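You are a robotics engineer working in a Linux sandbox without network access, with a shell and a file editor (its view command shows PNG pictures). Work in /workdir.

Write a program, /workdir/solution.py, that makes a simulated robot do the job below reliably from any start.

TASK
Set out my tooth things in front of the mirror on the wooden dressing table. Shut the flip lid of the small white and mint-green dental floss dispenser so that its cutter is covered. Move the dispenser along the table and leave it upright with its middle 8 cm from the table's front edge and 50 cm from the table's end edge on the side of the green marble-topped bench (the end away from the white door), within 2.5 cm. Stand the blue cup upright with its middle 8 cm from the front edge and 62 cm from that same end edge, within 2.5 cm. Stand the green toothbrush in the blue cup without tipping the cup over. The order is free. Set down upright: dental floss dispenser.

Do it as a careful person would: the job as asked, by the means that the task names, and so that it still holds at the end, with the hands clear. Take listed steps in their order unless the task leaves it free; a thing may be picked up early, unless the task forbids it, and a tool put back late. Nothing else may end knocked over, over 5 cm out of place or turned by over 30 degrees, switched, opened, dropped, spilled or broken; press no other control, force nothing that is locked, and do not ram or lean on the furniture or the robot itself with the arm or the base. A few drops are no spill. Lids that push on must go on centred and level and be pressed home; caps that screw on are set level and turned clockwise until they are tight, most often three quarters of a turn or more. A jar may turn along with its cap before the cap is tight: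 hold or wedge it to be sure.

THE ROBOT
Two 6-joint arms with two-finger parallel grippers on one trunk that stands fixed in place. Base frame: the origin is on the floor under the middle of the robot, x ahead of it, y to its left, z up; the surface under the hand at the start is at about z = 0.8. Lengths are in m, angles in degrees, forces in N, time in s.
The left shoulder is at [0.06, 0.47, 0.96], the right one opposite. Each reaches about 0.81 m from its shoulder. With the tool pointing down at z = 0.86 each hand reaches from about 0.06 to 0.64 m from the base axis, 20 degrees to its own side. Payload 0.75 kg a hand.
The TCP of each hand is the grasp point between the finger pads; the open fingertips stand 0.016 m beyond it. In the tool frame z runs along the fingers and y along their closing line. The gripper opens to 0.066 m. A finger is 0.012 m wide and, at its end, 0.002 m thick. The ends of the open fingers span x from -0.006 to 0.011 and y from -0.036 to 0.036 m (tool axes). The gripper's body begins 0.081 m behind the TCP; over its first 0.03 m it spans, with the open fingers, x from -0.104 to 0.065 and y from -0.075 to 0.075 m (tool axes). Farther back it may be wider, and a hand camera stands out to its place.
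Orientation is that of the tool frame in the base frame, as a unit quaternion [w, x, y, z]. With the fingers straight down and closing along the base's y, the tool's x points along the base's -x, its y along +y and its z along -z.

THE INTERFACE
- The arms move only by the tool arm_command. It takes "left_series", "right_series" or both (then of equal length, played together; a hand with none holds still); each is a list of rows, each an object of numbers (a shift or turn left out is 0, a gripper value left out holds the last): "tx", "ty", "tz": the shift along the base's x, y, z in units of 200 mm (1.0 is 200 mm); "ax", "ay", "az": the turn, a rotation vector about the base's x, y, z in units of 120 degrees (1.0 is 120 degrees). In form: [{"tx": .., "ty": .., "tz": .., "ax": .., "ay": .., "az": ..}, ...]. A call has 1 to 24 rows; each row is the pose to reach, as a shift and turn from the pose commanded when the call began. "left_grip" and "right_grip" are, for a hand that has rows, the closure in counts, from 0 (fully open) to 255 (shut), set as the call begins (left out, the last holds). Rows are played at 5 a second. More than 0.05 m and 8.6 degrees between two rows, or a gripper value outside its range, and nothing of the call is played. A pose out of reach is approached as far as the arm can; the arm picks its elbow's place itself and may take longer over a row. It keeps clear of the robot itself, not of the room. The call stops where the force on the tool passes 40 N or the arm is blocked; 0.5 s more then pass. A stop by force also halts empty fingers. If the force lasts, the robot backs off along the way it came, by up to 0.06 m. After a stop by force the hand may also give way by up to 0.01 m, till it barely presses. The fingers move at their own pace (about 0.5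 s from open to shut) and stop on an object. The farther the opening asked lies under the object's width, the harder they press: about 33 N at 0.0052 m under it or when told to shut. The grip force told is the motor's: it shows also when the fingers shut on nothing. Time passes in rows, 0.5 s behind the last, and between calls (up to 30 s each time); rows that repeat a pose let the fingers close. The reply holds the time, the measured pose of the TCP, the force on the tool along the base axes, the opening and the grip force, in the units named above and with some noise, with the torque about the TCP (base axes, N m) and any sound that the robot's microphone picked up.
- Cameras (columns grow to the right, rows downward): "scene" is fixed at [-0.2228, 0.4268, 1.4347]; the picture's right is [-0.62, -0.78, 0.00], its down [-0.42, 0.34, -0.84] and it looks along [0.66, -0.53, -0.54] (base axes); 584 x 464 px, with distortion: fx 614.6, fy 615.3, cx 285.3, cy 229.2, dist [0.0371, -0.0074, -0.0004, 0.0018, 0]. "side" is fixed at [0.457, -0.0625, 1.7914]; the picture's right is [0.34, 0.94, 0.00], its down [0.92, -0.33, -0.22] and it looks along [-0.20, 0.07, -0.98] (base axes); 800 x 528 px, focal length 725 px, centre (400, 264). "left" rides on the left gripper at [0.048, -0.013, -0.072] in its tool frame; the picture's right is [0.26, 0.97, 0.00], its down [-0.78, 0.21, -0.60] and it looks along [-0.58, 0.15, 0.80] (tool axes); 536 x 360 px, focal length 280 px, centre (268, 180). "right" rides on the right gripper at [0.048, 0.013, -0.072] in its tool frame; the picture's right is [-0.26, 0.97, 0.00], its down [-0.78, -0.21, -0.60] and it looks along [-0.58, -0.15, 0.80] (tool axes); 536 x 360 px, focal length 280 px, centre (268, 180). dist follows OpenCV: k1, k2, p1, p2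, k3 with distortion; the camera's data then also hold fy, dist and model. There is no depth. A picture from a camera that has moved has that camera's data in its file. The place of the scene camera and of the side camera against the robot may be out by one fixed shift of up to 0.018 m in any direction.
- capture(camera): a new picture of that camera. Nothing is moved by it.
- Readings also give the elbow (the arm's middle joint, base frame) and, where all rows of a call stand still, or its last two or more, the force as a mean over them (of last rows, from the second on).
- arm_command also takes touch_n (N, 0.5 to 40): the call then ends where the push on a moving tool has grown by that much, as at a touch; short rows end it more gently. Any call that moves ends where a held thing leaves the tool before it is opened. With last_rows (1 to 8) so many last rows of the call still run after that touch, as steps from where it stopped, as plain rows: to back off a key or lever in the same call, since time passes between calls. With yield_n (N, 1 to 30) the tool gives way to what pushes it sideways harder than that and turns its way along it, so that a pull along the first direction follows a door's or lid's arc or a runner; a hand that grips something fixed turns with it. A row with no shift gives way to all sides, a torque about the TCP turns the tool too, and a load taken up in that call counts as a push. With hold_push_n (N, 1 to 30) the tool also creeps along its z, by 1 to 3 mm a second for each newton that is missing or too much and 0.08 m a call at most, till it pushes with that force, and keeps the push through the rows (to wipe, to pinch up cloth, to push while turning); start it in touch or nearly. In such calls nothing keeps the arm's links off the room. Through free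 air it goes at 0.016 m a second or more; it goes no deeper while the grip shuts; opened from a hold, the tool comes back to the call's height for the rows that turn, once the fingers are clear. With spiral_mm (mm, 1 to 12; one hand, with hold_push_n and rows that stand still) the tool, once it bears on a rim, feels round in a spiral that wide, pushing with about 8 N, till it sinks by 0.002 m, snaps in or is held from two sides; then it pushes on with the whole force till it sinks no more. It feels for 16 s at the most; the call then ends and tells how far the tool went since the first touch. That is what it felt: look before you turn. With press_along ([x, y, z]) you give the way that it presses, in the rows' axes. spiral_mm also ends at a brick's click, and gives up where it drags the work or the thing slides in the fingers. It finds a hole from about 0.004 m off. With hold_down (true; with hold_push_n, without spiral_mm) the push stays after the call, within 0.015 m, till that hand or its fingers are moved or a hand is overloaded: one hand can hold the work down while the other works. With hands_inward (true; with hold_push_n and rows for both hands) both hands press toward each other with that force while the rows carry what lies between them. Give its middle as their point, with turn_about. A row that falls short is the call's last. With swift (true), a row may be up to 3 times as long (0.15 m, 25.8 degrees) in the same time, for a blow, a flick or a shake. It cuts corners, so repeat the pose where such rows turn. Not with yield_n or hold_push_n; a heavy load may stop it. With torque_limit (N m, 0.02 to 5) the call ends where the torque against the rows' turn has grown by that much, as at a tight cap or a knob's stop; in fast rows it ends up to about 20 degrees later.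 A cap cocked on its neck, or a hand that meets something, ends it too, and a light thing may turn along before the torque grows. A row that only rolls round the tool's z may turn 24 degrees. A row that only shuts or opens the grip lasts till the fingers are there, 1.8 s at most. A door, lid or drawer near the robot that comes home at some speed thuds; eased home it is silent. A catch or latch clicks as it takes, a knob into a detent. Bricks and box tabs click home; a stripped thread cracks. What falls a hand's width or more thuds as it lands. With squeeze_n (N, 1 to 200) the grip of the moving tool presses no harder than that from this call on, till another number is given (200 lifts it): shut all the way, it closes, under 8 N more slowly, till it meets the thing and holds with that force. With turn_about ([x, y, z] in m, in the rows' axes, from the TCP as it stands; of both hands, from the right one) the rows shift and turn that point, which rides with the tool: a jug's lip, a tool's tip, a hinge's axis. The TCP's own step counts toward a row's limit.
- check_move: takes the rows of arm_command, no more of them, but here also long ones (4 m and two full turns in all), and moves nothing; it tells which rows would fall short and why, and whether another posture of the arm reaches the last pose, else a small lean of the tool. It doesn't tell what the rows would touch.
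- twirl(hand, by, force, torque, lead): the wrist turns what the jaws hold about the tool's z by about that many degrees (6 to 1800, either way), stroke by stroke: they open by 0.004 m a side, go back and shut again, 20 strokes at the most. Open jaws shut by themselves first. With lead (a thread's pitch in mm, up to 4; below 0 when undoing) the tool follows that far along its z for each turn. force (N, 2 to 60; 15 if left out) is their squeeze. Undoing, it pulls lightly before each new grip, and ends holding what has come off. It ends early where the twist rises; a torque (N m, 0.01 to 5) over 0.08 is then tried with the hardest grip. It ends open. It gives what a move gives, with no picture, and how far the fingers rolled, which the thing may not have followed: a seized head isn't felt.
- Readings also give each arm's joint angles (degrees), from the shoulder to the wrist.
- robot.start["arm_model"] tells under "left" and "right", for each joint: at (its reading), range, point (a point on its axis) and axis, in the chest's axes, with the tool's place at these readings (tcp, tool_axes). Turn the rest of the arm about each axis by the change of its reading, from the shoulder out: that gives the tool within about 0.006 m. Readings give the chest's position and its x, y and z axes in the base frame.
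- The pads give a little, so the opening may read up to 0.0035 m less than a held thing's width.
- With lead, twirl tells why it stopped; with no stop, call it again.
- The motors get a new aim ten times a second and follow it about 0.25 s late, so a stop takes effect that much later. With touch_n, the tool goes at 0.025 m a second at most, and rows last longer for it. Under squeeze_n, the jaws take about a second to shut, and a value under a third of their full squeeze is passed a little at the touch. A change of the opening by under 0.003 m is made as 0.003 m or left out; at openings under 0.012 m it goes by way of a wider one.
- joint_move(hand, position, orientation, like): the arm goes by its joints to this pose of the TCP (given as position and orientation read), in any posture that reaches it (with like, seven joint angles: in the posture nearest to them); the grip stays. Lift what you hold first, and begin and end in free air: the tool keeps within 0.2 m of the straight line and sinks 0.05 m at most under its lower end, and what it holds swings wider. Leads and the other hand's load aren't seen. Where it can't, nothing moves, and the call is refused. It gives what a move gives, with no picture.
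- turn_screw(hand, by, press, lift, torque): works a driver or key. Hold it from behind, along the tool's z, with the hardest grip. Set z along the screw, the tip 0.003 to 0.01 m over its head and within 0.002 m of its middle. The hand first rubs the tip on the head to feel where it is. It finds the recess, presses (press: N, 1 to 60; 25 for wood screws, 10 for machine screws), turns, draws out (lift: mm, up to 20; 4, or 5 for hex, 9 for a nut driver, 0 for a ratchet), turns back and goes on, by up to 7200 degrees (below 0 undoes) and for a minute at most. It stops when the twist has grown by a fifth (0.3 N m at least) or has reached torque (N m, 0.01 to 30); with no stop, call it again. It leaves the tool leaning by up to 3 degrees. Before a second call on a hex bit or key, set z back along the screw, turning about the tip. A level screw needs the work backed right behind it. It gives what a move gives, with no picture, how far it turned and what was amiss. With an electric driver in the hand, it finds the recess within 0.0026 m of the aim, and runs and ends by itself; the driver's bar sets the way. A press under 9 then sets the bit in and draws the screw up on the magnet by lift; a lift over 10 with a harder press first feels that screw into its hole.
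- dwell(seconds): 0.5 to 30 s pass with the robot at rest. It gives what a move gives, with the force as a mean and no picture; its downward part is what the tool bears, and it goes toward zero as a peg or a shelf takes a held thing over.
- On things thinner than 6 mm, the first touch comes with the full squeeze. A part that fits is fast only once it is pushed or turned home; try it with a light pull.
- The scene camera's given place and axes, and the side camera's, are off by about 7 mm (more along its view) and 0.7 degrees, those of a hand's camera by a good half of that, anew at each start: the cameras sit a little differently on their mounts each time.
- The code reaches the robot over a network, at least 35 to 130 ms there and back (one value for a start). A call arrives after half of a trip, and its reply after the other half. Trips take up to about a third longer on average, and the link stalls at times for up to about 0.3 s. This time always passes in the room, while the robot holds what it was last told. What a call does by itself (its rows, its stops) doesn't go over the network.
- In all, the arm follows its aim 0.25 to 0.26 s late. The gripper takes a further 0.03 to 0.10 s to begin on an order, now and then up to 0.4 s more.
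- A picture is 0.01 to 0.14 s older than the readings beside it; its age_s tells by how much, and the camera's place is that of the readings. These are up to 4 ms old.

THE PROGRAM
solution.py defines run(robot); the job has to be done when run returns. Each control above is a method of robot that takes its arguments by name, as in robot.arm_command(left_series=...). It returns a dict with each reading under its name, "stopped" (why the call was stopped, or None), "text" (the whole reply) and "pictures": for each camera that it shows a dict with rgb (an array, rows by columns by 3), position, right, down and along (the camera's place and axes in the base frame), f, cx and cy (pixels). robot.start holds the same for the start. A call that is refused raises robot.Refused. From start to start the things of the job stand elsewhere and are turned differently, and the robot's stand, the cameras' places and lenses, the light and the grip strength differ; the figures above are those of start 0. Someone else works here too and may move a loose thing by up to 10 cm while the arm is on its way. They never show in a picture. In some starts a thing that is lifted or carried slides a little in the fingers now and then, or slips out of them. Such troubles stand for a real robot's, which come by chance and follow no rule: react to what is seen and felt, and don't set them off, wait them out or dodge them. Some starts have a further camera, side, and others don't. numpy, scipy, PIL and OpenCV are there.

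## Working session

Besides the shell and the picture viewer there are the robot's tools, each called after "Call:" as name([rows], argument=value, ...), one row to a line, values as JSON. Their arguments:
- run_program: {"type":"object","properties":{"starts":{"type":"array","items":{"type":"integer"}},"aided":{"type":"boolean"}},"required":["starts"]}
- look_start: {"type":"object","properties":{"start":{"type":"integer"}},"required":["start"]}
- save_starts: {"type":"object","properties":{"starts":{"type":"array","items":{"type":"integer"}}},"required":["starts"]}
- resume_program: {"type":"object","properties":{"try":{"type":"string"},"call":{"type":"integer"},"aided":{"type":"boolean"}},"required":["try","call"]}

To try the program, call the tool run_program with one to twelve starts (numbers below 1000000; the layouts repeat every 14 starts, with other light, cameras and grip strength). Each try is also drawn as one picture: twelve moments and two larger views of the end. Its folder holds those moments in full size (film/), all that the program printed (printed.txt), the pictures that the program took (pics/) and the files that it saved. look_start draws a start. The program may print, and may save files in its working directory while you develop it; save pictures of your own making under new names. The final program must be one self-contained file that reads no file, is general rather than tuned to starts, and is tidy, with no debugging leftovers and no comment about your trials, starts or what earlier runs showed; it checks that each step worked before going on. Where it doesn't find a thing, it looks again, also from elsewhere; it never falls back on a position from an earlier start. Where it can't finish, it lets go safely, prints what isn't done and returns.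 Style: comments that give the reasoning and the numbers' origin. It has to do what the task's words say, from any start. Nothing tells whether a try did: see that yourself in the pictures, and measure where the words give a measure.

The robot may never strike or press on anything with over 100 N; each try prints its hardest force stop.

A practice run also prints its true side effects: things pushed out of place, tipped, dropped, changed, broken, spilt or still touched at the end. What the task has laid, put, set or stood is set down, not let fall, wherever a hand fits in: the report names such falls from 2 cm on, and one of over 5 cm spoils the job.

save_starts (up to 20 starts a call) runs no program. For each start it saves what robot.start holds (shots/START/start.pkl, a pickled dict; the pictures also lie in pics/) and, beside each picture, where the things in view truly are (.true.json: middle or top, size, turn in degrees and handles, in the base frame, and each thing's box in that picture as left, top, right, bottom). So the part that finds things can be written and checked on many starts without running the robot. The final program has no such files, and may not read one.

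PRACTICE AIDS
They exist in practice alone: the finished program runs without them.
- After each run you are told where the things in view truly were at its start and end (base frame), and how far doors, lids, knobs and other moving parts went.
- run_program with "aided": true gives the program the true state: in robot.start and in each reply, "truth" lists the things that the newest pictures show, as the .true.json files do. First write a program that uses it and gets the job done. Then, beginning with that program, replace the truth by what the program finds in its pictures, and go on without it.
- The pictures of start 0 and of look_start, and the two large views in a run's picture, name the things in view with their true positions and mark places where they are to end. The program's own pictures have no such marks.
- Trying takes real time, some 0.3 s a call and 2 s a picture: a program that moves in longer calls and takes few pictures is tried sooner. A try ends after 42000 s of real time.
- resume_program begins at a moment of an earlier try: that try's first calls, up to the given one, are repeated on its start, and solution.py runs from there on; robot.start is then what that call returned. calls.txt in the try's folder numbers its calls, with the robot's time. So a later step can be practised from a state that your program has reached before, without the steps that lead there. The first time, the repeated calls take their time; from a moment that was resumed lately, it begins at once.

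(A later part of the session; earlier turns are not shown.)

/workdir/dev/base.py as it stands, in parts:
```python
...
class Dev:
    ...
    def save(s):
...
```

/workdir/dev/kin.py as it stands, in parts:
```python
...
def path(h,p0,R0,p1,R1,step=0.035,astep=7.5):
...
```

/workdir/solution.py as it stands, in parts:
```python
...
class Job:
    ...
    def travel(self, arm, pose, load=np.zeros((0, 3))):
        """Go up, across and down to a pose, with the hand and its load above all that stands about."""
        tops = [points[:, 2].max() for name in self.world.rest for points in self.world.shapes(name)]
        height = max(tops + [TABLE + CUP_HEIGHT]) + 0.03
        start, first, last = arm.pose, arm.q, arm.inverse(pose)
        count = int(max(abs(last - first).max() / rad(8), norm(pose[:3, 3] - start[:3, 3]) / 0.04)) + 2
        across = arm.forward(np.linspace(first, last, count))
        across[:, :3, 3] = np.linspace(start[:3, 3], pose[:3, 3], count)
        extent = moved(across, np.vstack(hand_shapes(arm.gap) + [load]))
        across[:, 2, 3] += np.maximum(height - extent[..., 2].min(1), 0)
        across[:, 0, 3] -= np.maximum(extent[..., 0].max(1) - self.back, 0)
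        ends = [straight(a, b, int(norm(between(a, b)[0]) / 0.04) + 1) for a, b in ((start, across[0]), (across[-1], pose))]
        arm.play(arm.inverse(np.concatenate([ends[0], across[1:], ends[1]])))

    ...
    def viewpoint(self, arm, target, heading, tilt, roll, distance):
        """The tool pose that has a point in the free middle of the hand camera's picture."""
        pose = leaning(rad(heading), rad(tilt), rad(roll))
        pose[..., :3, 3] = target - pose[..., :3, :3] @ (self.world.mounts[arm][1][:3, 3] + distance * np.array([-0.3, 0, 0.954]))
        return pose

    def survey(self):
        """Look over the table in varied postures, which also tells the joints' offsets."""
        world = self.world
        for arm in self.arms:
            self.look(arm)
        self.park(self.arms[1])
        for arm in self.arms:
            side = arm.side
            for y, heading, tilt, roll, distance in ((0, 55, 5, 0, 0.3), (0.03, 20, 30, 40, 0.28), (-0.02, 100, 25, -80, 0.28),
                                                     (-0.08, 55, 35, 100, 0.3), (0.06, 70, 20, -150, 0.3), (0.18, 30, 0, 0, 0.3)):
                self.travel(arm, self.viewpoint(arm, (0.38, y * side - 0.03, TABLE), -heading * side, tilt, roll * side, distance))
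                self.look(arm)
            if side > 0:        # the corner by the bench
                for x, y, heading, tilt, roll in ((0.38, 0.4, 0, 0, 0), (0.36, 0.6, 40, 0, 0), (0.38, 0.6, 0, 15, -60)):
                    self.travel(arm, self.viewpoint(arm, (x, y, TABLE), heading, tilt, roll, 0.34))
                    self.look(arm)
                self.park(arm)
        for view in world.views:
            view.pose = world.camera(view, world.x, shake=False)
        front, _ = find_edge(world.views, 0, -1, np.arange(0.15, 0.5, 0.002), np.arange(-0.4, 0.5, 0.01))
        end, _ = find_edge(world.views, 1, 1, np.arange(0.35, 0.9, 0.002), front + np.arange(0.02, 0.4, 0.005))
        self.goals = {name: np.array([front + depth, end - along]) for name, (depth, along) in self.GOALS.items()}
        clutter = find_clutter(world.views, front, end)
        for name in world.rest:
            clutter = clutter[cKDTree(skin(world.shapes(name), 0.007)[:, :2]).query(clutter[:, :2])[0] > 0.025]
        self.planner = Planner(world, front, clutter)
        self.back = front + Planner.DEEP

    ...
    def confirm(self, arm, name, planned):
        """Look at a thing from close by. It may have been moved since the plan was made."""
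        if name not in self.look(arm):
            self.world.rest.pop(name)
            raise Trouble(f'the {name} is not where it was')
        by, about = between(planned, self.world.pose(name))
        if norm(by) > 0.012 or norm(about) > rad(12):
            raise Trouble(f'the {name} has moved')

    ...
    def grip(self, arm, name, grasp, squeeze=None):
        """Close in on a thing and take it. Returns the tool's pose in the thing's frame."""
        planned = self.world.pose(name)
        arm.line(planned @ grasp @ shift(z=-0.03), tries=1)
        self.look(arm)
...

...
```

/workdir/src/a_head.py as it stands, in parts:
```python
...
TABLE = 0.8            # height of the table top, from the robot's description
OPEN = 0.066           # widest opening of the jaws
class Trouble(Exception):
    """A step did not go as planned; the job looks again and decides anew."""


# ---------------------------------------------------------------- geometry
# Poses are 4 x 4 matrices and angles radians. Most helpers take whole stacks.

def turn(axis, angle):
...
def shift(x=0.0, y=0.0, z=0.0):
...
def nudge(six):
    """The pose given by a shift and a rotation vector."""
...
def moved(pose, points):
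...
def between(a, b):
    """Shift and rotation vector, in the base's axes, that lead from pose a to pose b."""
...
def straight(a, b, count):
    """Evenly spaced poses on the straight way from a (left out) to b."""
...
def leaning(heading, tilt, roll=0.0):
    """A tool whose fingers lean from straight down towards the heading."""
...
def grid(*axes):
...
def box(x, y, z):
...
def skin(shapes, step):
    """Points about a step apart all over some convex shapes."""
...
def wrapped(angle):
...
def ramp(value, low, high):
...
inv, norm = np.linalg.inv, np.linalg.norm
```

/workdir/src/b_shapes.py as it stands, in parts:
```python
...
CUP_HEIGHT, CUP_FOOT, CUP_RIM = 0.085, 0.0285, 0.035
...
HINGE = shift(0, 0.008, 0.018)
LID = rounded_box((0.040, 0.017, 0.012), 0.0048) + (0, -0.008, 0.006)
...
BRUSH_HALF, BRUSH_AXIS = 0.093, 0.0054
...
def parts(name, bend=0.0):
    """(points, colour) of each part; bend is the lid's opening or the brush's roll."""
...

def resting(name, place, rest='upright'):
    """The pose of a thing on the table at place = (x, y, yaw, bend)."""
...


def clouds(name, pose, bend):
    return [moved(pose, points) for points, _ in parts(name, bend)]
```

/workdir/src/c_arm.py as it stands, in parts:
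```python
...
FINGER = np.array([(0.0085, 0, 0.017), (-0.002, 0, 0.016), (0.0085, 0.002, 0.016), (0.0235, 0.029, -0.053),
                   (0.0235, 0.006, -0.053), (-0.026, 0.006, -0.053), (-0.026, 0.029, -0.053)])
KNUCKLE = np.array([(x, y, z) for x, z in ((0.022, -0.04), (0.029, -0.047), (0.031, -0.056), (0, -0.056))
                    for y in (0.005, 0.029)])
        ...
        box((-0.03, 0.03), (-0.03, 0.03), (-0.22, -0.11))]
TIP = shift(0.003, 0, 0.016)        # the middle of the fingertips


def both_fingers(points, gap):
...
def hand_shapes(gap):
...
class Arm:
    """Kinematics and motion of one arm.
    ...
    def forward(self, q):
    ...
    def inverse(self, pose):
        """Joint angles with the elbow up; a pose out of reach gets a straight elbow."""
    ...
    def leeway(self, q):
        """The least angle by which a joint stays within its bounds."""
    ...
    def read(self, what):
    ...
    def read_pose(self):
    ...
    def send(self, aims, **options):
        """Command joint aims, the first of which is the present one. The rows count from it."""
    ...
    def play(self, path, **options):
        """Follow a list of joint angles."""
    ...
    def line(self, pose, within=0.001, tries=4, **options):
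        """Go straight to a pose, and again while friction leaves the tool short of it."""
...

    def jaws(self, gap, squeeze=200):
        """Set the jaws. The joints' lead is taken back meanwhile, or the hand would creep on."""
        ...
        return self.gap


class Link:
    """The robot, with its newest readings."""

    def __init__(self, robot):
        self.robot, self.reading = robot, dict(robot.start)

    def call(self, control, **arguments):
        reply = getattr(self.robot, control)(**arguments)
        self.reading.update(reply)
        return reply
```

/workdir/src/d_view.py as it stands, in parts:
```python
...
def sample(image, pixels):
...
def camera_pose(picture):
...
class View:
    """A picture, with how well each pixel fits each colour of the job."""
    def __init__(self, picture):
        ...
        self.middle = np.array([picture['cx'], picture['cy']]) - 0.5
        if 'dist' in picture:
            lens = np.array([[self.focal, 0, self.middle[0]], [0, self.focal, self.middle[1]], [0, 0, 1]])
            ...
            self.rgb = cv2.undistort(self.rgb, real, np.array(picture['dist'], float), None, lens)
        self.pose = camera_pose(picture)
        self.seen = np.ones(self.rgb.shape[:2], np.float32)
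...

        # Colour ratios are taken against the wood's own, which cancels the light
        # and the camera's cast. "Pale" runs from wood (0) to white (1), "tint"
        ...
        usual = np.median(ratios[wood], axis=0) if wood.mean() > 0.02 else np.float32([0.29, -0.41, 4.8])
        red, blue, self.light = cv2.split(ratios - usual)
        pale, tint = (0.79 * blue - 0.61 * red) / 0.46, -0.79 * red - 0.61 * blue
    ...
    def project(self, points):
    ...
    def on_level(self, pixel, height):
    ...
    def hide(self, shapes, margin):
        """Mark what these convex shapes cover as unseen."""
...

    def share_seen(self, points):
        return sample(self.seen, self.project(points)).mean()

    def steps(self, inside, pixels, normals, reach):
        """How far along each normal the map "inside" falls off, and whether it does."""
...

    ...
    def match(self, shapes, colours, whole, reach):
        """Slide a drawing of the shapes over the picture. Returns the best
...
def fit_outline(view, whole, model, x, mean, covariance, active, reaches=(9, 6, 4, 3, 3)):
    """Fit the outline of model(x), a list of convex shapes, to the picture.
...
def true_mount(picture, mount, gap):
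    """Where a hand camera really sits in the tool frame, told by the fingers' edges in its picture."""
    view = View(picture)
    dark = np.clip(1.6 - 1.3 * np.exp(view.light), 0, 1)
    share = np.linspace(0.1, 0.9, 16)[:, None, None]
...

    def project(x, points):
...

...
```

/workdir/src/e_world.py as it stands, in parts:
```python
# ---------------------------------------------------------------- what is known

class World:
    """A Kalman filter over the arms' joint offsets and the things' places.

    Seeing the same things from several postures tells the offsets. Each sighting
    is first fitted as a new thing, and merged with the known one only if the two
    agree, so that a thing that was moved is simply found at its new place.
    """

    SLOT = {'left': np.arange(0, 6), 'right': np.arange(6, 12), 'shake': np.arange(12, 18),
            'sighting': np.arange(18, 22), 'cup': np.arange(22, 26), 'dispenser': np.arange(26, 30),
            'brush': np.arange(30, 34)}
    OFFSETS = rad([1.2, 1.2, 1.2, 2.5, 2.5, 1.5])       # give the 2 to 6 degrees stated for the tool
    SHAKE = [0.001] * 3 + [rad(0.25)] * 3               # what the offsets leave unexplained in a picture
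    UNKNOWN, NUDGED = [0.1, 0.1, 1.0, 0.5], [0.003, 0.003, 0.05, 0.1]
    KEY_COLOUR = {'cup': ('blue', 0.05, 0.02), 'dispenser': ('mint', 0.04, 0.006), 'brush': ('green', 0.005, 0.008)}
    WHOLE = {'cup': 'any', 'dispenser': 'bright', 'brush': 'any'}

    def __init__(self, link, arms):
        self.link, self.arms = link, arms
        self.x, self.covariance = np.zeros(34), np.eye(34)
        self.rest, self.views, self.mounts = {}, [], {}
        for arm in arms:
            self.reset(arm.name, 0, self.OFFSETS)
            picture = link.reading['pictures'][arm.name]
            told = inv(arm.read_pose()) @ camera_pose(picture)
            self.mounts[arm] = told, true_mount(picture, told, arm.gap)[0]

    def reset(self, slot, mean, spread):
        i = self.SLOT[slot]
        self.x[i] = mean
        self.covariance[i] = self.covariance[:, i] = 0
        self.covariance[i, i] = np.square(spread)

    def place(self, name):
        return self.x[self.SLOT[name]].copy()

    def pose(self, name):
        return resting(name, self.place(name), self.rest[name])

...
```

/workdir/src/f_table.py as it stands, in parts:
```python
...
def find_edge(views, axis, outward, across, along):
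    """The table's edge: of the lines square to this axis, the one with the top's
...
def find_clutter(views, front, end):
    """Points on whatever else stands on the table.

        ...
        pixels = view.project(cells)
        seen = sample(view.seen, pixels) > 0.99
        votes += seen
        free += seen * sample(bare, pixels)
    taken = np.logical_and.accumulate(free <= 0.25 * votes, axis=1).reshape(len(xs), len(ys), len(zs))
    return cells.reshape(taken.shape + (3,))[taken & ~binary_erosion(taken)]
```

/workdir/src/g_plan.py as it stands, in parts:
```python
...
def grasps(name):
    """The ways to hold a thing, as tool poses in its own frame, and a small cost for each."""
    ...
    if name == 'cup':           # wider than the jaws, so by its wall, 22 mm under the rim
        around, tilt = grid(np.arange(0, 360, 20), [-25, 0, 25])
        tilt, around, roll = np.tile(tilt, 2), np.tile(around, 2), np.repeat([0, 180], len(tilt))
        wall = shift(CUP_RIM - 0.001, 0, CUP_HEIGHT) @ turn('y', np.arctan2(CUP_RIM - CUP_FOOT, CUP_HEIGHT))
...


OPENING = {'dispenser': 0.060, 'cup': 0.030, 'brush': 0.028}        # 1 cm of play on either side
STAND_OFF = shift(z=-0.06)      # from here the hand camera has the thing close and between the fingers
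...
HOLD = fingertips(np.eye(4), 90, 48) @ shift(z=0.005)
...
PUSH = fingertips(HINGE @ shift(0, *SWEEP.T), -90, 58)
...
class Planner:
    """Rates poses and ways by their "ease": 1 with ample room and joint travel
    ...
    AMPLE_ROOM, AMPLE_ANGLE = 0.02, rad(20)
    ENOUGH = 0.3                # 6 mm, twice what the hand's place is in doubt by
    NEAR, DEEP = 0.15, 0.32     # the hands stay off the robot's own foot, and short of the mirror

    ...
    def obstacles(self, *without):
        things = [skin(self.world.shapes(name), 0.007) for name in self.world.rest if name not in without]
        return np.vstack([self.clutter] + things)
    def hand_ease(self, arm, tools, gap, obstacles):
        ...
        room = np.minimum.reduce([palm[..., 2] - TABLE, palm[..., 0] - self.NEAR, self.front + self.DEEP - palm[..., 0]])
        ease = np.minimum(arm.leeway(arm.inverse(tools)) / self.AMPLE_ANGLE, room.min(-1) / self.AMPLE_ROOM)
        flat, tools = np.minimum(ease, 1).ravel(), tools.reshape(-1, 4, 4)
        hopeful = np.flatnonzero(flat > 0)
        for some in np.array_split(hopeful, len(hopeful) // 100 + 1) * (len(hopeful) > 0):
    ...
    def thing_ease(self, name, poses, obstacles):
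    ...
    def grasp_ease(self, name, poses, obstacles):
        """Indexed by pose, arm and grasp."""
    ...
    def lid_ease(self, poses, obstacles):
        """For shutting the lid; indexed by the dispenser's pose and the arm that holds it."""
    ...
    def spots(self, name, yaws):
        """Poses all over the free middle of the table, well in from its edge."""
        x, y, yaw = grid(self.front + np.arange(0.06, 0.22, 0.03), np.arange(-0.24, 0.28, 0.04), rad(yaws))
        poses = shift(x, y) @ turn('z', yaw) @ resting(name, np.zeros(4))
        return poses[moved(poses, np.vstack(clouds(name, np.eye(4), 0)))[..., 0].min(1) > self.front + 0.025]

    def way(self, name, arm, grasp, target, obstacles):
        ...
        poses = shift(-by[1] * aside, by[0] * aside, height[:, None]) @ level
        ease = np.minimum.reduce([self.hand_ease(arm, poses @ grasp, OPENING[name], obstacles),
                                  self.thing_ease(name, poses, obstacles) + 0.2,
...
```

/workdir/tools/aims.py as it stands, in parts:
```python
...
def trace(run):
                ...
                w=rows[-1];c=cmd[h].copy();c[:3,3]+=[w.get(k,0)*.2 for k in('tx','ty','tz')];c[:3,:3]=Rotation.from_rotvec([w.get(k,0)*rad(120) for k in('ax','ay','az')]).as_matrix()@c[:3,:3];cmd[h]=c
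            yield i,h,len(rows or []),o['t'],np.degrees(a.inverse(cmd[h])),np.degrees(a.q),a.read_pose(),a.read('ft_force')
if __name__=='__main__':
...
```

View /workdir/view/a.png

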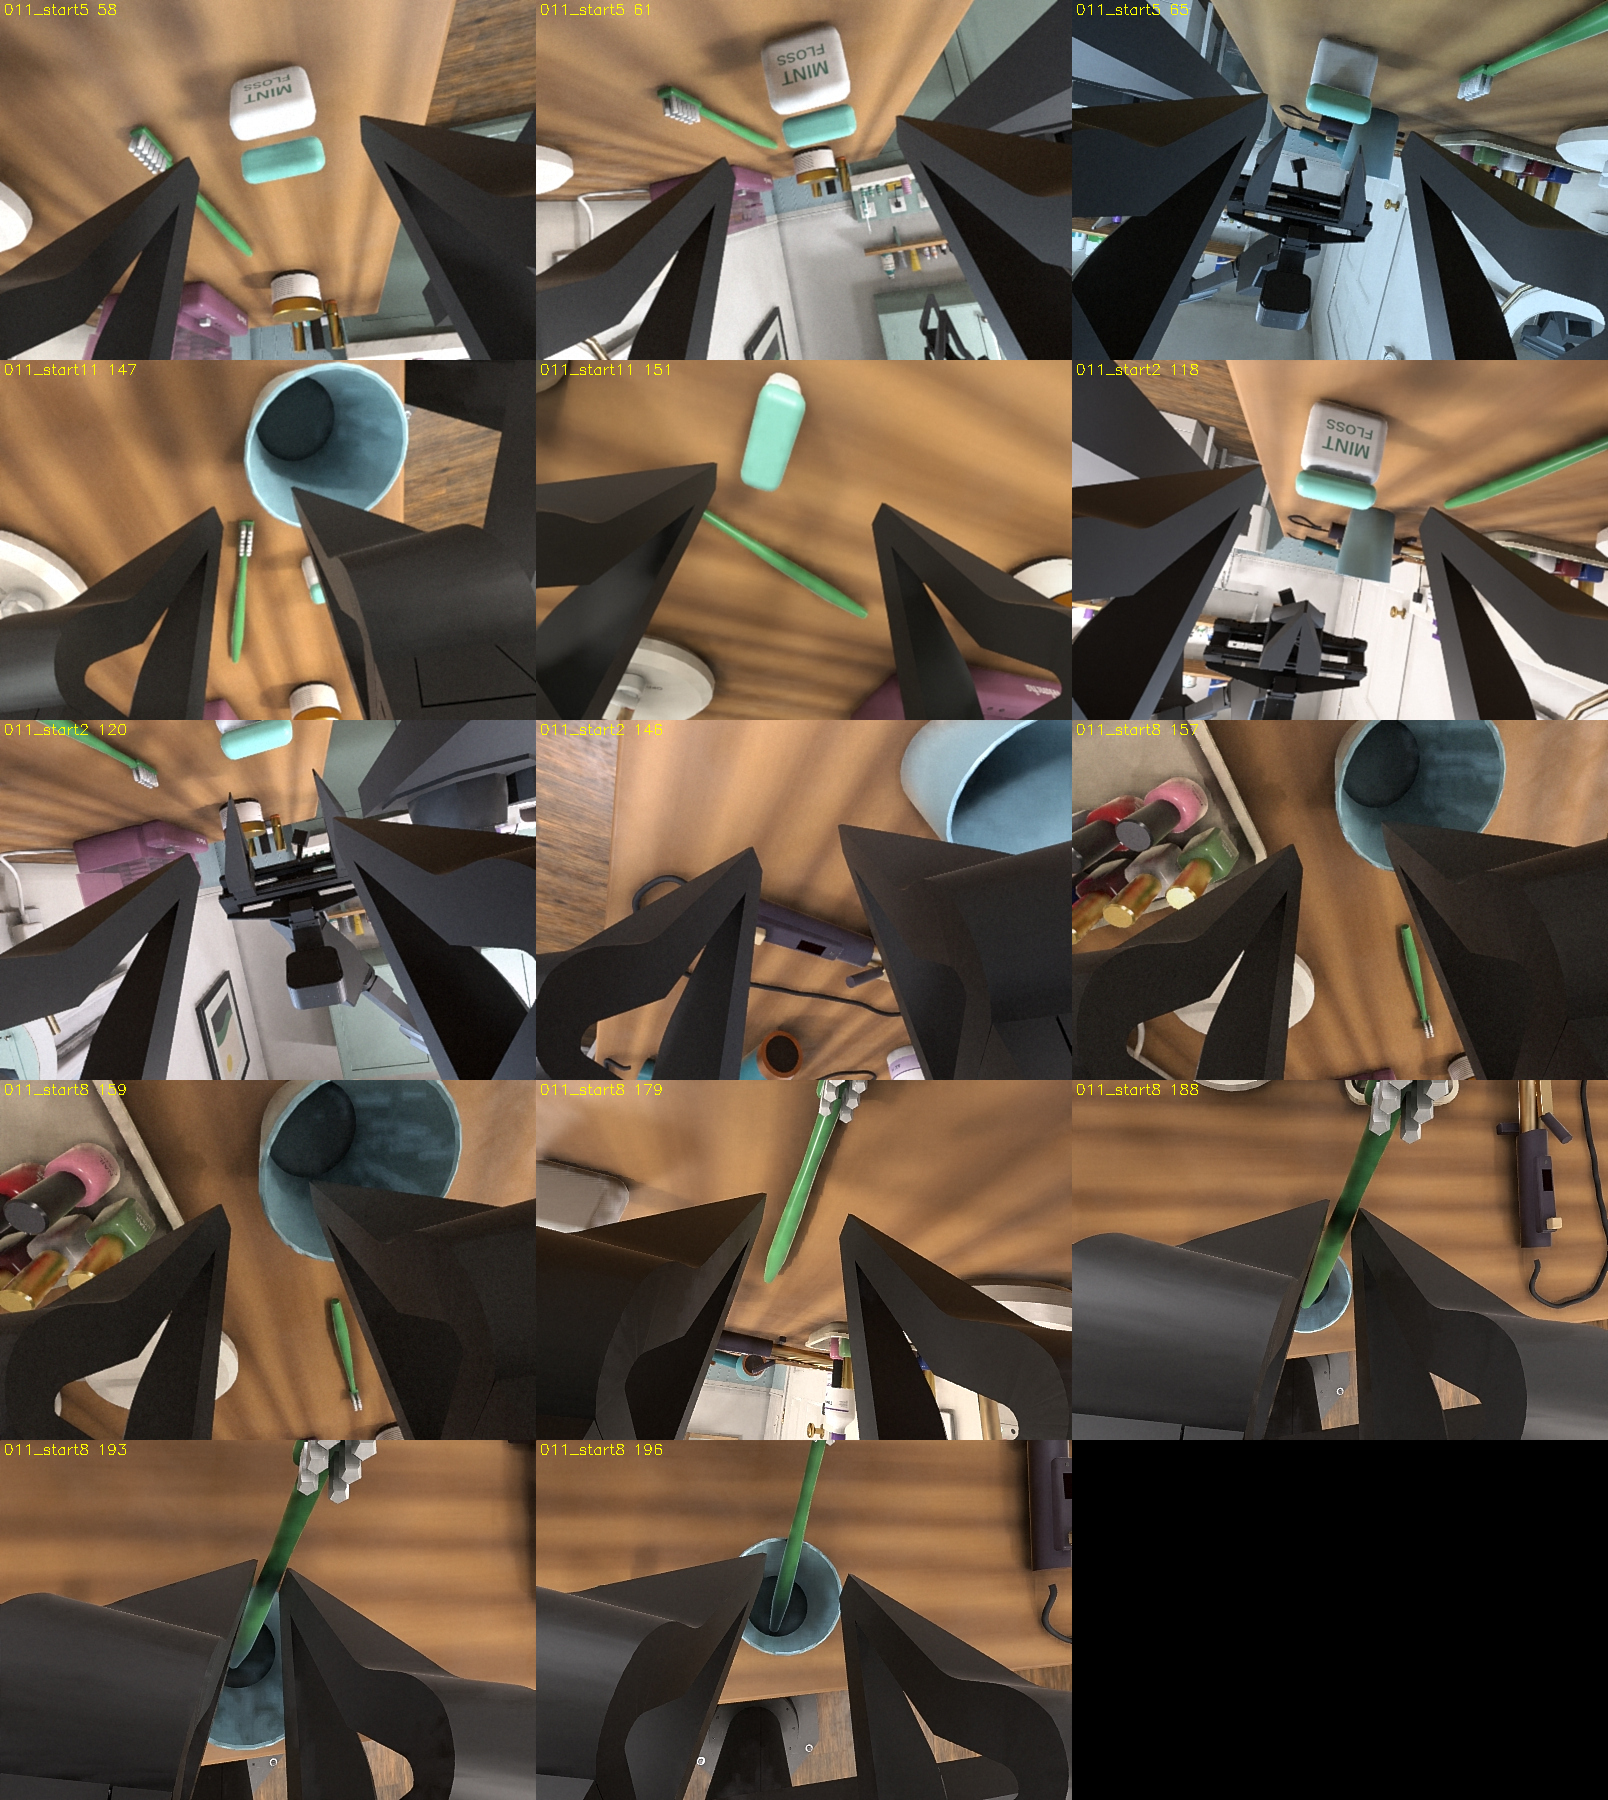

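```bash
cd /workdir; python3 - <<'E'
import sys
sys.path.insert(0,'tools');from ed import *
cut('src/b_shapes.py',"def resting(","def clouds",'''def resting(name, place):
    """The pose of a thing on the table at place = (x, y, yaw, bend, tip); tip is 0 unless it fell over."""
    x, y, yaw, bend, tip = place
    lean = turn('x', tip)
    low = -BRUSH_AXIS if name == 'brush' else np.vstack(clouds(name, lean, bend))[:, 2].min()
    return shift(x, y, TABLE - low) @ turn('z', yaw * (name != 'cup' or abs(tip) > 0.1)) @ lean


def upright(name, x, y, yaw):
    return shift(x, y) @ turn('z', yaw) @ resting(name, np.zeros(5))


''')
cut('src/c_arm.py',"    def jaws(","class Link",'''    def relax(self):
        """Take the joints' lead back, or the hand would creep on by some millimetres."""
        lead, self.slack = self.slack, np.zeros(6)
        if lead.any():
            self.send([self.q + lead, self.q])

    def jaws(self, gap, squeeze=200):
        if abs(gap - self.gap) > 0.003:
            self.relax()
            self.send([self.q] * 2, squeeze_n=squeeze, **{self.name + '_grip': round(255 * (1 - gap / OPEN))})


''')
sub('src/c_arm.py',"""        self.robot, self.reading = robot, dict(robot.start)
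""","""        self.robot, self.reading, self.heard = robot, dict(robot.start), ''
""")
sub('src/c_arm.py',"""        self.reading.update(reply)
""","""        self.reading.update(reply)
        self.heard += str(reply.get('heard') or '')
""")
cut('src/d_view.py',"""        # Colour ratios are taken""","        red, blue, self.light",'''    def read_colours(self):
        """Colour ratios are taken against those of the table's wood, which cancels the
        light and the camera's cast. "Pale" runs from wood (0) to white (1), "tint"
        from there towards green; the bounds come from the things' clusters."""
        r, g, b = cv2.split(np.log(self.smooth + 6))
        ratios = np.dstack([r - g, b - g, g])
        wood = self.project(box(np.arange(0.33, 0.5, 0.008), np.arange(-0.4, 0.55, 0.008), [TABLE]))
        visible = sample(self.seen, wood) > 0.99
        usual = np.median(sample(ratios, wood)[visible] if visible.sum() > 20 else ratios.reshape(-1, 3), axis=0)
''')
cut('src/d_view.py',"        if 'dist' in picture:","        self.pose = camera_pose","")
sub('src/d_view.py',"dark = np.clip(1.6 - 1.3 * np.exp(view.light), 0, 1)","dark = np.clip(1.6 - 1.3 * view.smooth[..., 1] / np.percentile(view.smooth[..., 1], 65), 0, 1)")
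cut('src/d_view.py',"    def share_seen","    def steps",'''    def along(self, colour, points, slack):
        """The shares of some points that are in view, and that have this colour within so many pixels."""
        pixels = self.project(points)
        seen = sample(self.seen, pixels)
        coloured = sample(cv2.dilate(self.colour[colour] * self.seen, np.ones((2 * slack + 1,) * 2, np.uint8)), pixels)
        return seen.mean(-1), (seen * coloured).mean(-1)

''')
open('src/e_world.py','w').write('''# ---------------------------------------------------------------- what is known

class World:
    """A Kalman filter over the arms' joint offsets and the things' places.

    Seeing the same things from several postures tells the offsets. Each sighting
    is first fitted as a new thing, and merged with the known one only if the two
    agree, so that a thing that was moved is simply found at its new place.
    """

    SLOT = {'left': np.arange(0, 6), 'right': np.arange(6, 12), 'shake': np.arange(12, 18),
            'sighting': np.arange(18, 23), 'cup': np.arange(23, 28), 'dispenser': np.arange(28, 33),
            'brush': np.arange(33, 38)}
    OFFSETS = rad([1.2, 1.2, 1.2, 2.5, 2.5, 1.5])       # give the 2 to 6 degrees stated for the tool
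    SHAKE = [0.001] * 3 + [rad(0.25)] * 3               # what the offsets leave unexplained in a picture
    # The colour of the whole thing; the part and colour that give it away; that patch's least size.
    LOOKS = {'cup': ('any', 0, 'blue', 0.02), 'dispenser': ('bright', 1, 'mint', 0.006), 'brush': ('any', 0, 'green', 0.008)}
    # The ways (yaw, bend, tip) in which each may stand or lie.
    RESTS = {'cup': rad(np.vstack([(0, 0, 0), box(range(0, 360, 20), [0], [86])])),
             'dispenser': rad(np.vstack([box(range(0, 360, 20), [110, 55, 0], [0]), box(range(0, 360, 20), [110, 0], [90, -80])])),
             'brush': rad(box(range(0, 360, 5), [0], [0]))}

    def __init__(self, link, arms):
        self.link, self.arms = link, arms
        self.x, self.covariance = np.zeros(38), np.eye(38)
        self.known, self.mounts = set(), {}
        self.in_cup = None          # the brush's pose in the cup's frame, once it stands there
        for arm in arms:
            self.reset(arm.name, 0, self.OFFSETS)
            picture = link.reading['pictures'][arm.name]
            told = inv(arm.read_pose()) @ camera_pose(picture)
            self.mounts[arm] = told, true_mount(picture, told, arm.gap)[0]

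    def reset(self, slot, mean, spread):
        i = self.SLOT[slot]
        self.x[i] = mean
        self.covariance[i] = self.covariance[:, i] = 0
        self.covariance[i, i] = np.square(spread)

    def place(self, name):
        return self.x[self.SLOT[name]].copy()

    def pose(self, name):
        if name == 'brush' and self.in_cup is not None:
            return self.pose('cup') @ self.in_cup
        return resting(name, self.place(name))

    def shapes(self, name):
        return clouds(name, self.pose(name), self.place(name)[3])

    def expect(self, name, pose, bend=None):
        """A hand has left the thing upright at about this pose."""
        bend, doubt = (self.place(name)[3], 0.03) if bend is None else (bend, 0.3)
        self.reset(name, np.r_[pose[:2, 3], np.arctan2(pose[1, 0], pose[0, 0]), bend, 0], [0.005, 0.005, 0.1, doubt, 1e-3])
        self.known.add(name)

    def camera(self, view, x, shake=True):
        tool = view.arm.forward(view.joints + x[self.SLOT[view.arm.name]])
        return tool @ nudge(x[self.SLOT['shake']] * shake) @ self.mounts[view.arm][1]

    def take(self, arm):
        view = View(self.link.call('capture', camera=arm.name)['pictures'][arm.name])
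        told, mount = self.mounts[arm]
        view.arm, view.joints = arm, arm.inverse(view.pose @ inv(told))
        view.pose = mount
        view.hide(both_fingers(FINGER, arm.gap) + both_fingers(KNUCKLE, arm.gap), 2)
        self.reset('shake', 0, self.SHAKE)
        view.pose = self.camera(view, self.x)
        for other in self.arms:
            if other is not arm:
                view.hide([moved(other.pose, points) for points in hand_shapes(other.gap)], 3)
        view.read_colours()
        return view

    def look(self, arm, held=None):
        """Take a picture and take in what it shows. Its "shows" names the things that were made out."""
        view = self.take(arm)
        view.shows = []
        if held is not None:
            view.hide(held, 6)
        for name in ('cup', 'dispenser', 'brush'):      # the tall ones first, as they hide the others
            if name == 'brush' and (self.in_cup is not None or held is not None):
                continue
            if self.sight(view, name):
                view.shows.append(name)
            elif name in self.known and self.missing(view, name):
                self.known.remove(name)
            view.pose = self.camera(view, self.x)
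            if name in self.known and name != 'brush':
                view.hide(self.shapes(name), 3)
        return view

    def missing(self, view, name):
        """Whether the picture shows bare wood where much of the thing should be."""
        seen, coloured = view.along('any', skin(self.shapes(name), 0.006), 4)
        return seen > 0.3 and coloured < 0.65 * seen and norm(view.pose[:3, 3] - self.pose(name)[:3, 3]) < 0.45

    def guesses(self, view, name):
        """Places at which the thing would explain a patch of its colour, best first."""
        _, part, colour, least = self.LOOKS[name]
        patches = np.uint8(view.colour[colour] * view.seen > 0.6)
        _, _, stats, middles = cv2.connectedComponentsWithStats(cv2.morphologyEx(patches, cv2.MORPH_OPEN, np.ones((2, 2))))
        found = []
        for i in 1 + np.argsort(-stats[1:, cv2.CC_STAT_AREA])[:4]:
            for rest in self.RESTS[name]:
                middle = clouds(name, resting(name, np.r_[0, 0, rest]), rest[1])[part].mean(0)
                spot = view.on_level(middles[i], middle[2])
                scale = view.focal / norm(spot - view.pose[:3, 3])
                too_far = name in self.known and norm(spot[:2] - self.place(name)[:2]) > 0.2
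                if stats[i, cv2.CC_STAT_AREA] < (least * scale) ** 2 or too_far or not (0.2 < spot[0] < 0.62 and abs(spot[1]) < 0.42):
                    break
                place = np.r_[(spot - middle)[:2], rest]
                score, by = view.match(clouds(name, resting(name, place), rest[1]), [c for _, c in parts(name)],
                                       self.LOOKS[name][0], int(scale * (0.06 if name == 'brush' else 0.025)))
                place[:2] += (view.on_level(middles[i] + by, middle[2]) - spot)[:2]
                found.append((score, place))
        found.sort(key=lambda entry: -entry[0])
        return [place for fallen in (False, True)
                for place in [place for score, place in found if score > 0.2 and (place[4] != 0) == fallen][:3]]

    def sight(self, view, name):
        """Look for a thing in a picture and take in what it shows. Returns whether it was made out."""
        new, slot, whole = self.SLOT['sighting'], self.SLOT[name], self.LOOKS[name][0]
        active = np.r_[self.SLOT[view.arm.name], self.SLOT['shake'], new]

        def model(x):
            back = view.pose @ inv(self.camera(view, x))
            return clouds(name, back @ resting(name, x[new]), x[new][3])

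        def attempt(least_in_view, bonus):
            x, covariance, in_view, matched = fit_outline(view, whole, model, self.x, self.x, self.covariance, active)
            score = view.match(model(x), [colour for _, colour in parts(name)], whole, 0)[0]
            good = in_view > least_in_view and matched > 0.6 and score > 0.5 * in_view
            self.info.append(np.r_[in_view, matched, score, x[new]])
            return [(score / in_view + matched + bonus, x, covariance)] if good else []

        fits, self.info = [], []
        if name in self.known and view.along('any', np.vstack(self.shapes(name)), 0)[0] > 0.3:
            order = np.arange(len(self.x))      # start from what is known, and stay within a nudge of it
            order[new] = slot
            self.x, self.covariance = self.x[order], self.covariance[np.ix_(order, order)]
            self.covariance[new, new] += np.square([0.003, 0.003, 0.05, 0.1, 1e-3])
            fits += attempt(0.45, 0.15)
        if not fits or fits[0][0] < 1.7:
            for place in self.guesses(view, name):
                self.reset('sighting', place, [0.1, 0.1, 1.0, 0.5, 0.2 if place[4] else 1e-3])
                fits += attempt(0.7, -0.1 * (place[4] != 0))
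        if not fits:
            return False
        _, x, covariance = max(fits, key=lambda fit: fit[0])
        compare = np.zeros((5, len(x)))
        compare[range(5), new], compare[range(5), slot] = 1, -1
        change = compare @ x
        change[2] = wrapped(change[2])
        doubt = compare @ covariance @ compare.T + np.diag([0.0003, 0.0003, rad(0.3), rad(1), rad(0.3)]) ** 2
        self.chi = change @ inv(doubt) @ change
        if name in self.known and self.chi < 25:
            gain = covariance @ compare.T @ inv(doubt)
            x, covariance = x - gain @ change, covariance - gain @ compare @ covariance
        else:
            order = np.arange(len(x))
            order[slot], order[new] = new, slot
            x, covariance = x[order], covariance[np.ix_(order, order)]
        self.x, self.covariance = x, (covariance + covariance.T) / 2
        self.known.add(name)
        for arm in self.arms:
            arm.offsets = x[self.SLOT[arm.name]]
        return True

    def find_standing(self, views):
        """Look for the brush's green neck above the cup, at one and the same place in all views."""
        around, x, y = grid(rad(np.arange(0, 360, 6)), [-0.022, -0.011, 0, 0.011], [-0.012, 0, 0.012])
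        poses = leaning_in_cup(around, x, y, CUP_RIM - 0.007)
        neck = moved(self.pose('cup') @ poses, box(np.linspace(0.015, 0.06, 8), [0], [0]))
        share = np.min([view.along('green', neck, 2)[1] for view in views], axis=0)
        self.in_cup = poses[share.argmax()] if share.max() > 0.6 else None
        (self.known.discard if self.in_cup is None else self.known.add)('brush')
        self.info = share.max()
        return self.in_cup is not None


''')
sub('src/b_shapes.py',"def clouds",'''def leaning_in_cup(around, x, y, reach):
    """The brush in the cup's frame: its tail at (x, y) on the bottom, which is 7 mm thick,
    and its handle passing the rim at "reach" from the axis; all turned by "around"."""
    lean = np.arctan2(np.hypot(reach - x, y), CUP_HEIGHT - 0.007)
    return (turn('z', around) @ shift(x, y, 0.007) @ turn('z', np.arctan2(-y, reach - x))
            @ turn('y', lean - np.pi / 2) @ shift(BRUSH_HALF))


def clouds''')

# planner
sub('src/g_plan.py',"around, tilt = grid(np.arange(0, 360, 20), [-25, 0, 25])\n        tilt, around, roll = np.tile(tilt, 2), np.tile(around, 2), np.repeat([0, 180], len(tilt))","around, tilt, roll = grid(np.arange(0, 360, 20), [-25, 0, 25], [0, 180])")
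sub('src/g_plan.py',"for name in self.world.rest if name not in without]","for name in sorted(self.world.known) if name not in without]")
cut('src/g_plan.py',"        x, y, yaw = grid(self.front","        return poses[moved","""        poses = upright(name, *grid(self.front + np.arange(0.06, 0.22, 0.03), np.arange(-0.24, 0.28, 0.04), rad(yaws)))
""")
sub('src/g_plan.py',"""        ease = np.minimum(arm.leeway(arm.inverse(tools)) / self.AMPLE_ANGLE, room.min(-1) / self.AMPLE_ROOM)
""","""        ease = np.minimum(arm.leeway(arm.inverse(tools)) / self.AMPLE_ANGLE, room.min(-1) / self.AMPLE_ROOM)
        ease -= moved(tools, np.vstack(both_fingers(FINGER, gap)))[..., 2].min(-1) < TABLE - 0.003
""")
cut('src/g_plan.py',"        ease = np.minimum.reduce([self.hand_ease(arm, poses @ grasp",None,'''        # At either end the thing may stand close by another, so only the way between counts in full.
        ease = np.minimum.reduce([self.hand_ease(arm, poses @ grasp, OPENING[name], obstacles),
                                  self.thing_ease(name, poses, obstacles),
                                  (poses[..., 0, 3] - min(self.front + 0.04, start[0, 3])) / self.AMPLE_ROOM + 1])[:, 1:-1].min(1)
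        cost = np.where(height > 0.05, 0.8, 5 * height) + abs(bow)
        best = np.argmax(np.where(ease > self.ENOUGH, np.minimum(ease, self.GOOD) - cost, -9))
        return ease[best], cost[best], poses[best]

    def move(self, name, options, ignoring=(), through_air=False):
        """The next move that brings a thing towards one of the targets: to it, or to a spot
        from which another grasp or the other hand goes on. options(obstacles) lists the targets
        and what is wrong with each. Returns (arm, grasp, pose, way) or None. A last move
        through the air, into the cup, has no way along the table."""
        start, (tools, awkward) = self.world.pose(name), grasps(name)
        here = self.grasp_ease(name, start[None], self.obstacles(name, *ignoring))[0] + 0.1     # it can't be helped
        if name == 'cup' and self.world.in_cup is not None:
            ignoring += ('brush',)
        obstacles = self.obstacles(name, *ignoring)
        targets, drawback = options(obstacles)
        if not len(targets) or here.max() <= self.ENOUGH:
            return None

        def at(poses, obstacles):
            ease = np.minimum(self.grasp_ease(name, poses, obstacles), self.thing_ease(name, poses, obstacles)[:, None, None])
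            return np.where(ease > self.ENOUGH, np.minimum(ease, self.GOOD), -np.inf)

        there = at(targets, self.obstacles(name, 'cup', *ignoring) if through_air else obstacles)
        spots = self.spots(name, np.arange(0, 360, 180 if name == 'cup' else 30))
        halfway = at(spots, obstacles)
        onward = np.minimum(halfway, (there - drawback[:, None, None]).max(0)).max((1, 2))
        poses = np.concatenate([targets, spots])
        ease = np.minimum(np.where(here > self.ENOUGH, here, -np.inf), np.concatenate([there, halfway]))
        swing = Rotation.from_matrix(poses[:, :3, :3] @ start[:3, :3].T).magnitude()
        cost = np.r_[drawback, 0.7 + self.GOOD - onward] + 0.4 * norm(poses[:, :3, 3] - start[:3, 3], axis=1) + 0.04 * swing
        score = ease - awkward - cost[:, None, None]
        best, best_score = None, -np.inf
        for _ in range(60):         # finding a way takes time, so only the most promising are tried
            i, a, g = np.unravel_index(score.argmax(), score.shape)
            if score[i, a, g] <= best_score + 0.08:
                break
            room, detour, way = 1, 0, None
            if not through_air or i >= len(targets):
                room, detour, way = self.way(name, self.arms[a], tools[g], poses[i], obstacles)
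            total = score[i, a, g] - detour - max(ease[i, a, g] - room, 0)
            if room > self.ENOUGH and total > best_score:
                best, best_score = (self.arms[a], tools[g], poses[i], way), total
            score[i, a] -= 0.1
            score[i, a, g] = -np.inf
        return best


''')
sub('src/g_plan.py',"    ENOUGH = 0.3                # 6 mm, twice what the hand's place is in doubt by\n","    ENOUGH, GOOD = 0.3, 0.8     # enough is 6 mm, twice what the hand's place is in doubt by\n")
E
cat > src/h_job.py <<'E'
# ---------------------------------------------------------------- the job

class Job:
    # From the task: so far from the front edge, and from the end edge by the bench (the robot's left).
    GOALS = {'dispenser': (0.08, 0.50), 'cup': (0.08, 0.62)}
    CLOSE_ENOUGH = 0.013        # half of the 2.5 cm allowed; the rest is for the measuring
    SQUEEZE = {'dispenser': 25, 'cup': 20, 'brush': 25}
    # What the jaws read when they have the thing: its width, less the pads' give.
    WIDTH = {'dispenser': (0.035, 0.043), 'cup': (0.001, 0.009), 'brush': (0.004, 0.014)}
    LID_AJAR = rad(3)

    def __init__(self, robot):
        self.link = Link(robot)
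        self.arms = Arm(self.link, 'left'), Arm(self.link, 'right')
        self.world = World(self.link, self.arms)
        self.back = np.inf          # how far ahead the hands may go
        self.holding = {}           # by arm: the thing, and the tool's pose as it was taken
        self.presses, self.clicked = 0, False

    # ------------------------------------------------------------ getting about

    def travel(self, arm, pose, load=np.zeros((0, 3))):
        """Go up, across and down to a pose, with the hand and its load above all that stands about."""
        tops = [points[:, 2].max() for name in self.world.known for points in self.world.shapes(name)]
        height = max(tops + [TABLE + CUP_HEIGHT]) + 0.03
        start, first, last = arm.pose, arm.q, arm.inverse(pose)
        count = int(max(abs(last - first).max() / rad(8), norm(pose[:3, 3] - start[:3, 3]) / 0.04)) + 2
        across = arm.forward(np.linspace(first, last, count))
        across[:, :3, 3] = np.linspace(start[:3, 3], pose[:3, 3], count)
        extent = moved(across, np.vstack(hand_shapes(arm.gap) + [load]))
        across[:, 2, 3] += np.maximum(height - extent[..., 2].min(1), 0)
        across[:, 0, 3] -= np.maximum(extent[..., 0].max(1) - self.back, 0)
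        ends = [straight(a, b, int(norm(between(a, b)[0]) / 0.04) + 1) for a, b in ((start, across[0]), (across[-1], pose))]
        arm.play(arm.inverse(np.concatenate([ends[0], across[1:], ends[1]])))

    def park(self, arm):
        pose = shift(0.25, 0.42 * arm.side, 1.1) @ leaning(0, 0)
        if norm(between(arm.pose, pose)[0]) > 0.04:
            self.travel(arm, pose)

    def other(self, arm):
        return self.arms[arm is self.arms[0]]

    # ------------------------------------------------------------ looking

    def viewpoint(self, arm, target, heading, tilt, roll, distance):
        """The tool pose that has a point in the free middle of the hand camera's picture."""
        pose = leaning(rad(heading), rad(tilt), rad(roll))
        pose[..., :3, 3] = target - pose[..., :3, :3] @ (self.world.mounts[arm][1][:3, 3] + distance * CLEAR_SIGHT)
        return pose

    def survey(self):
        """Look over the table in varied postures, which also tells the joints' offsets."""
        world = self.world
        views = [world.look(arm) for arm in self.arms]
        self.park(self.arms[1])
        for arm in self.arms:
            side = arm.side
            for y, heading, tilt, roll, distance in ((0, 55, 5, 0, 0.3), (0.03, 20, 30, 40, 0.28), (-0.02, 100, 25, -80, 0.28),
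                                                     (-0.08, 55, 35, 100, 0.3), (0.06, 70, 20, -150, 0.3), (0.18, 30, 0, 0, 0.3)):
                self.travel(arm, self.viewpoint(arm, (0.38, y * side - 0.03, TABLE), -heading * side, tilt, roll * side, distance))
                views.append(world.look(arm))
            if side > 0:        # the corner by the bench
                for x, y, heading, tilt, roll in ((0.38, 0.4, 0, 0, 0), (0.36, 0.6, 40, 0, 0), (0.38, 0.6, 0, 15, -60)):
                    self.travel(arm, self.viewpoint(arm, (x, y, TABLE), heading, tilt, roll, 0.34))
                    views.append(world.look(arm))
                self.park(arm)
        for view in views:
            view.pose = world.camera(view, world.x, shake=False)
        front, _ = find_edge(views, 0, -1, np.arange(0.15, 0.5, 0.002), np.arange(-0.4, 0.5, 0.01))
        end, _ = find_edge(views, 1, 1, np.arange(0.35, 0.9, 0.002), front + np.arange(0.02, 0.4, 0.005))
        self.goals = {name: np.array([front + depth, end - along]) for name, (depth, along) in self.GOALS.items()}
        self.planner = Planner(world, front, find_clutter(views, front, end))
        self.back = front + Planner.DEEP

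    def look_at(self, target, heading, distance=0.27):
        """Look down at a point, as nearly along the heading as either arm easily can."""
        wish = leaning(rad(heading), rad(35))[:3, 2]
        options, obstacles = [], self.planner.obstacles()
        for arm in self.arms:
            poses = self.viewpoint(arm, target, *grid(range(0, 360, 30), [5, 20, 35, 50], range(0, 360, 45)), distance)
            ease = self.planner.hand_ease(arm, poses, OPEN, obstacles)
            score = (np.minimum(ease, 0.8) + poses[:, :3, :3] @ CLEAR_SIGHT @ wish
                     - 0.03 * abs(arm.inverse(poses) - arm.q).max(1) - 0.2 * norm(arm.pose[:3, 3] - target))
            options.append((score.max(), arm, poses[score.argmax()]))
        _, arm, pose = max(options, key=lambda option: option[0])
        self.park(self.other(arm))
        self.travel(arm, pose)
        arm.jaws(OPEN)
        return self.world.look(arm)

    def find(self, name):
        """Look for a thing from several sides: where it was last, then all along the table."""
        last = self.world.place(name)[:2]
        targets = [last] * bool(last.any()) + [(self.planner.front + x, y) for x in (0.12, 0.04) for y in (0, -0.18, 0.18)]
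        for x, y in targets:
            for heading in (0, 80, -80):
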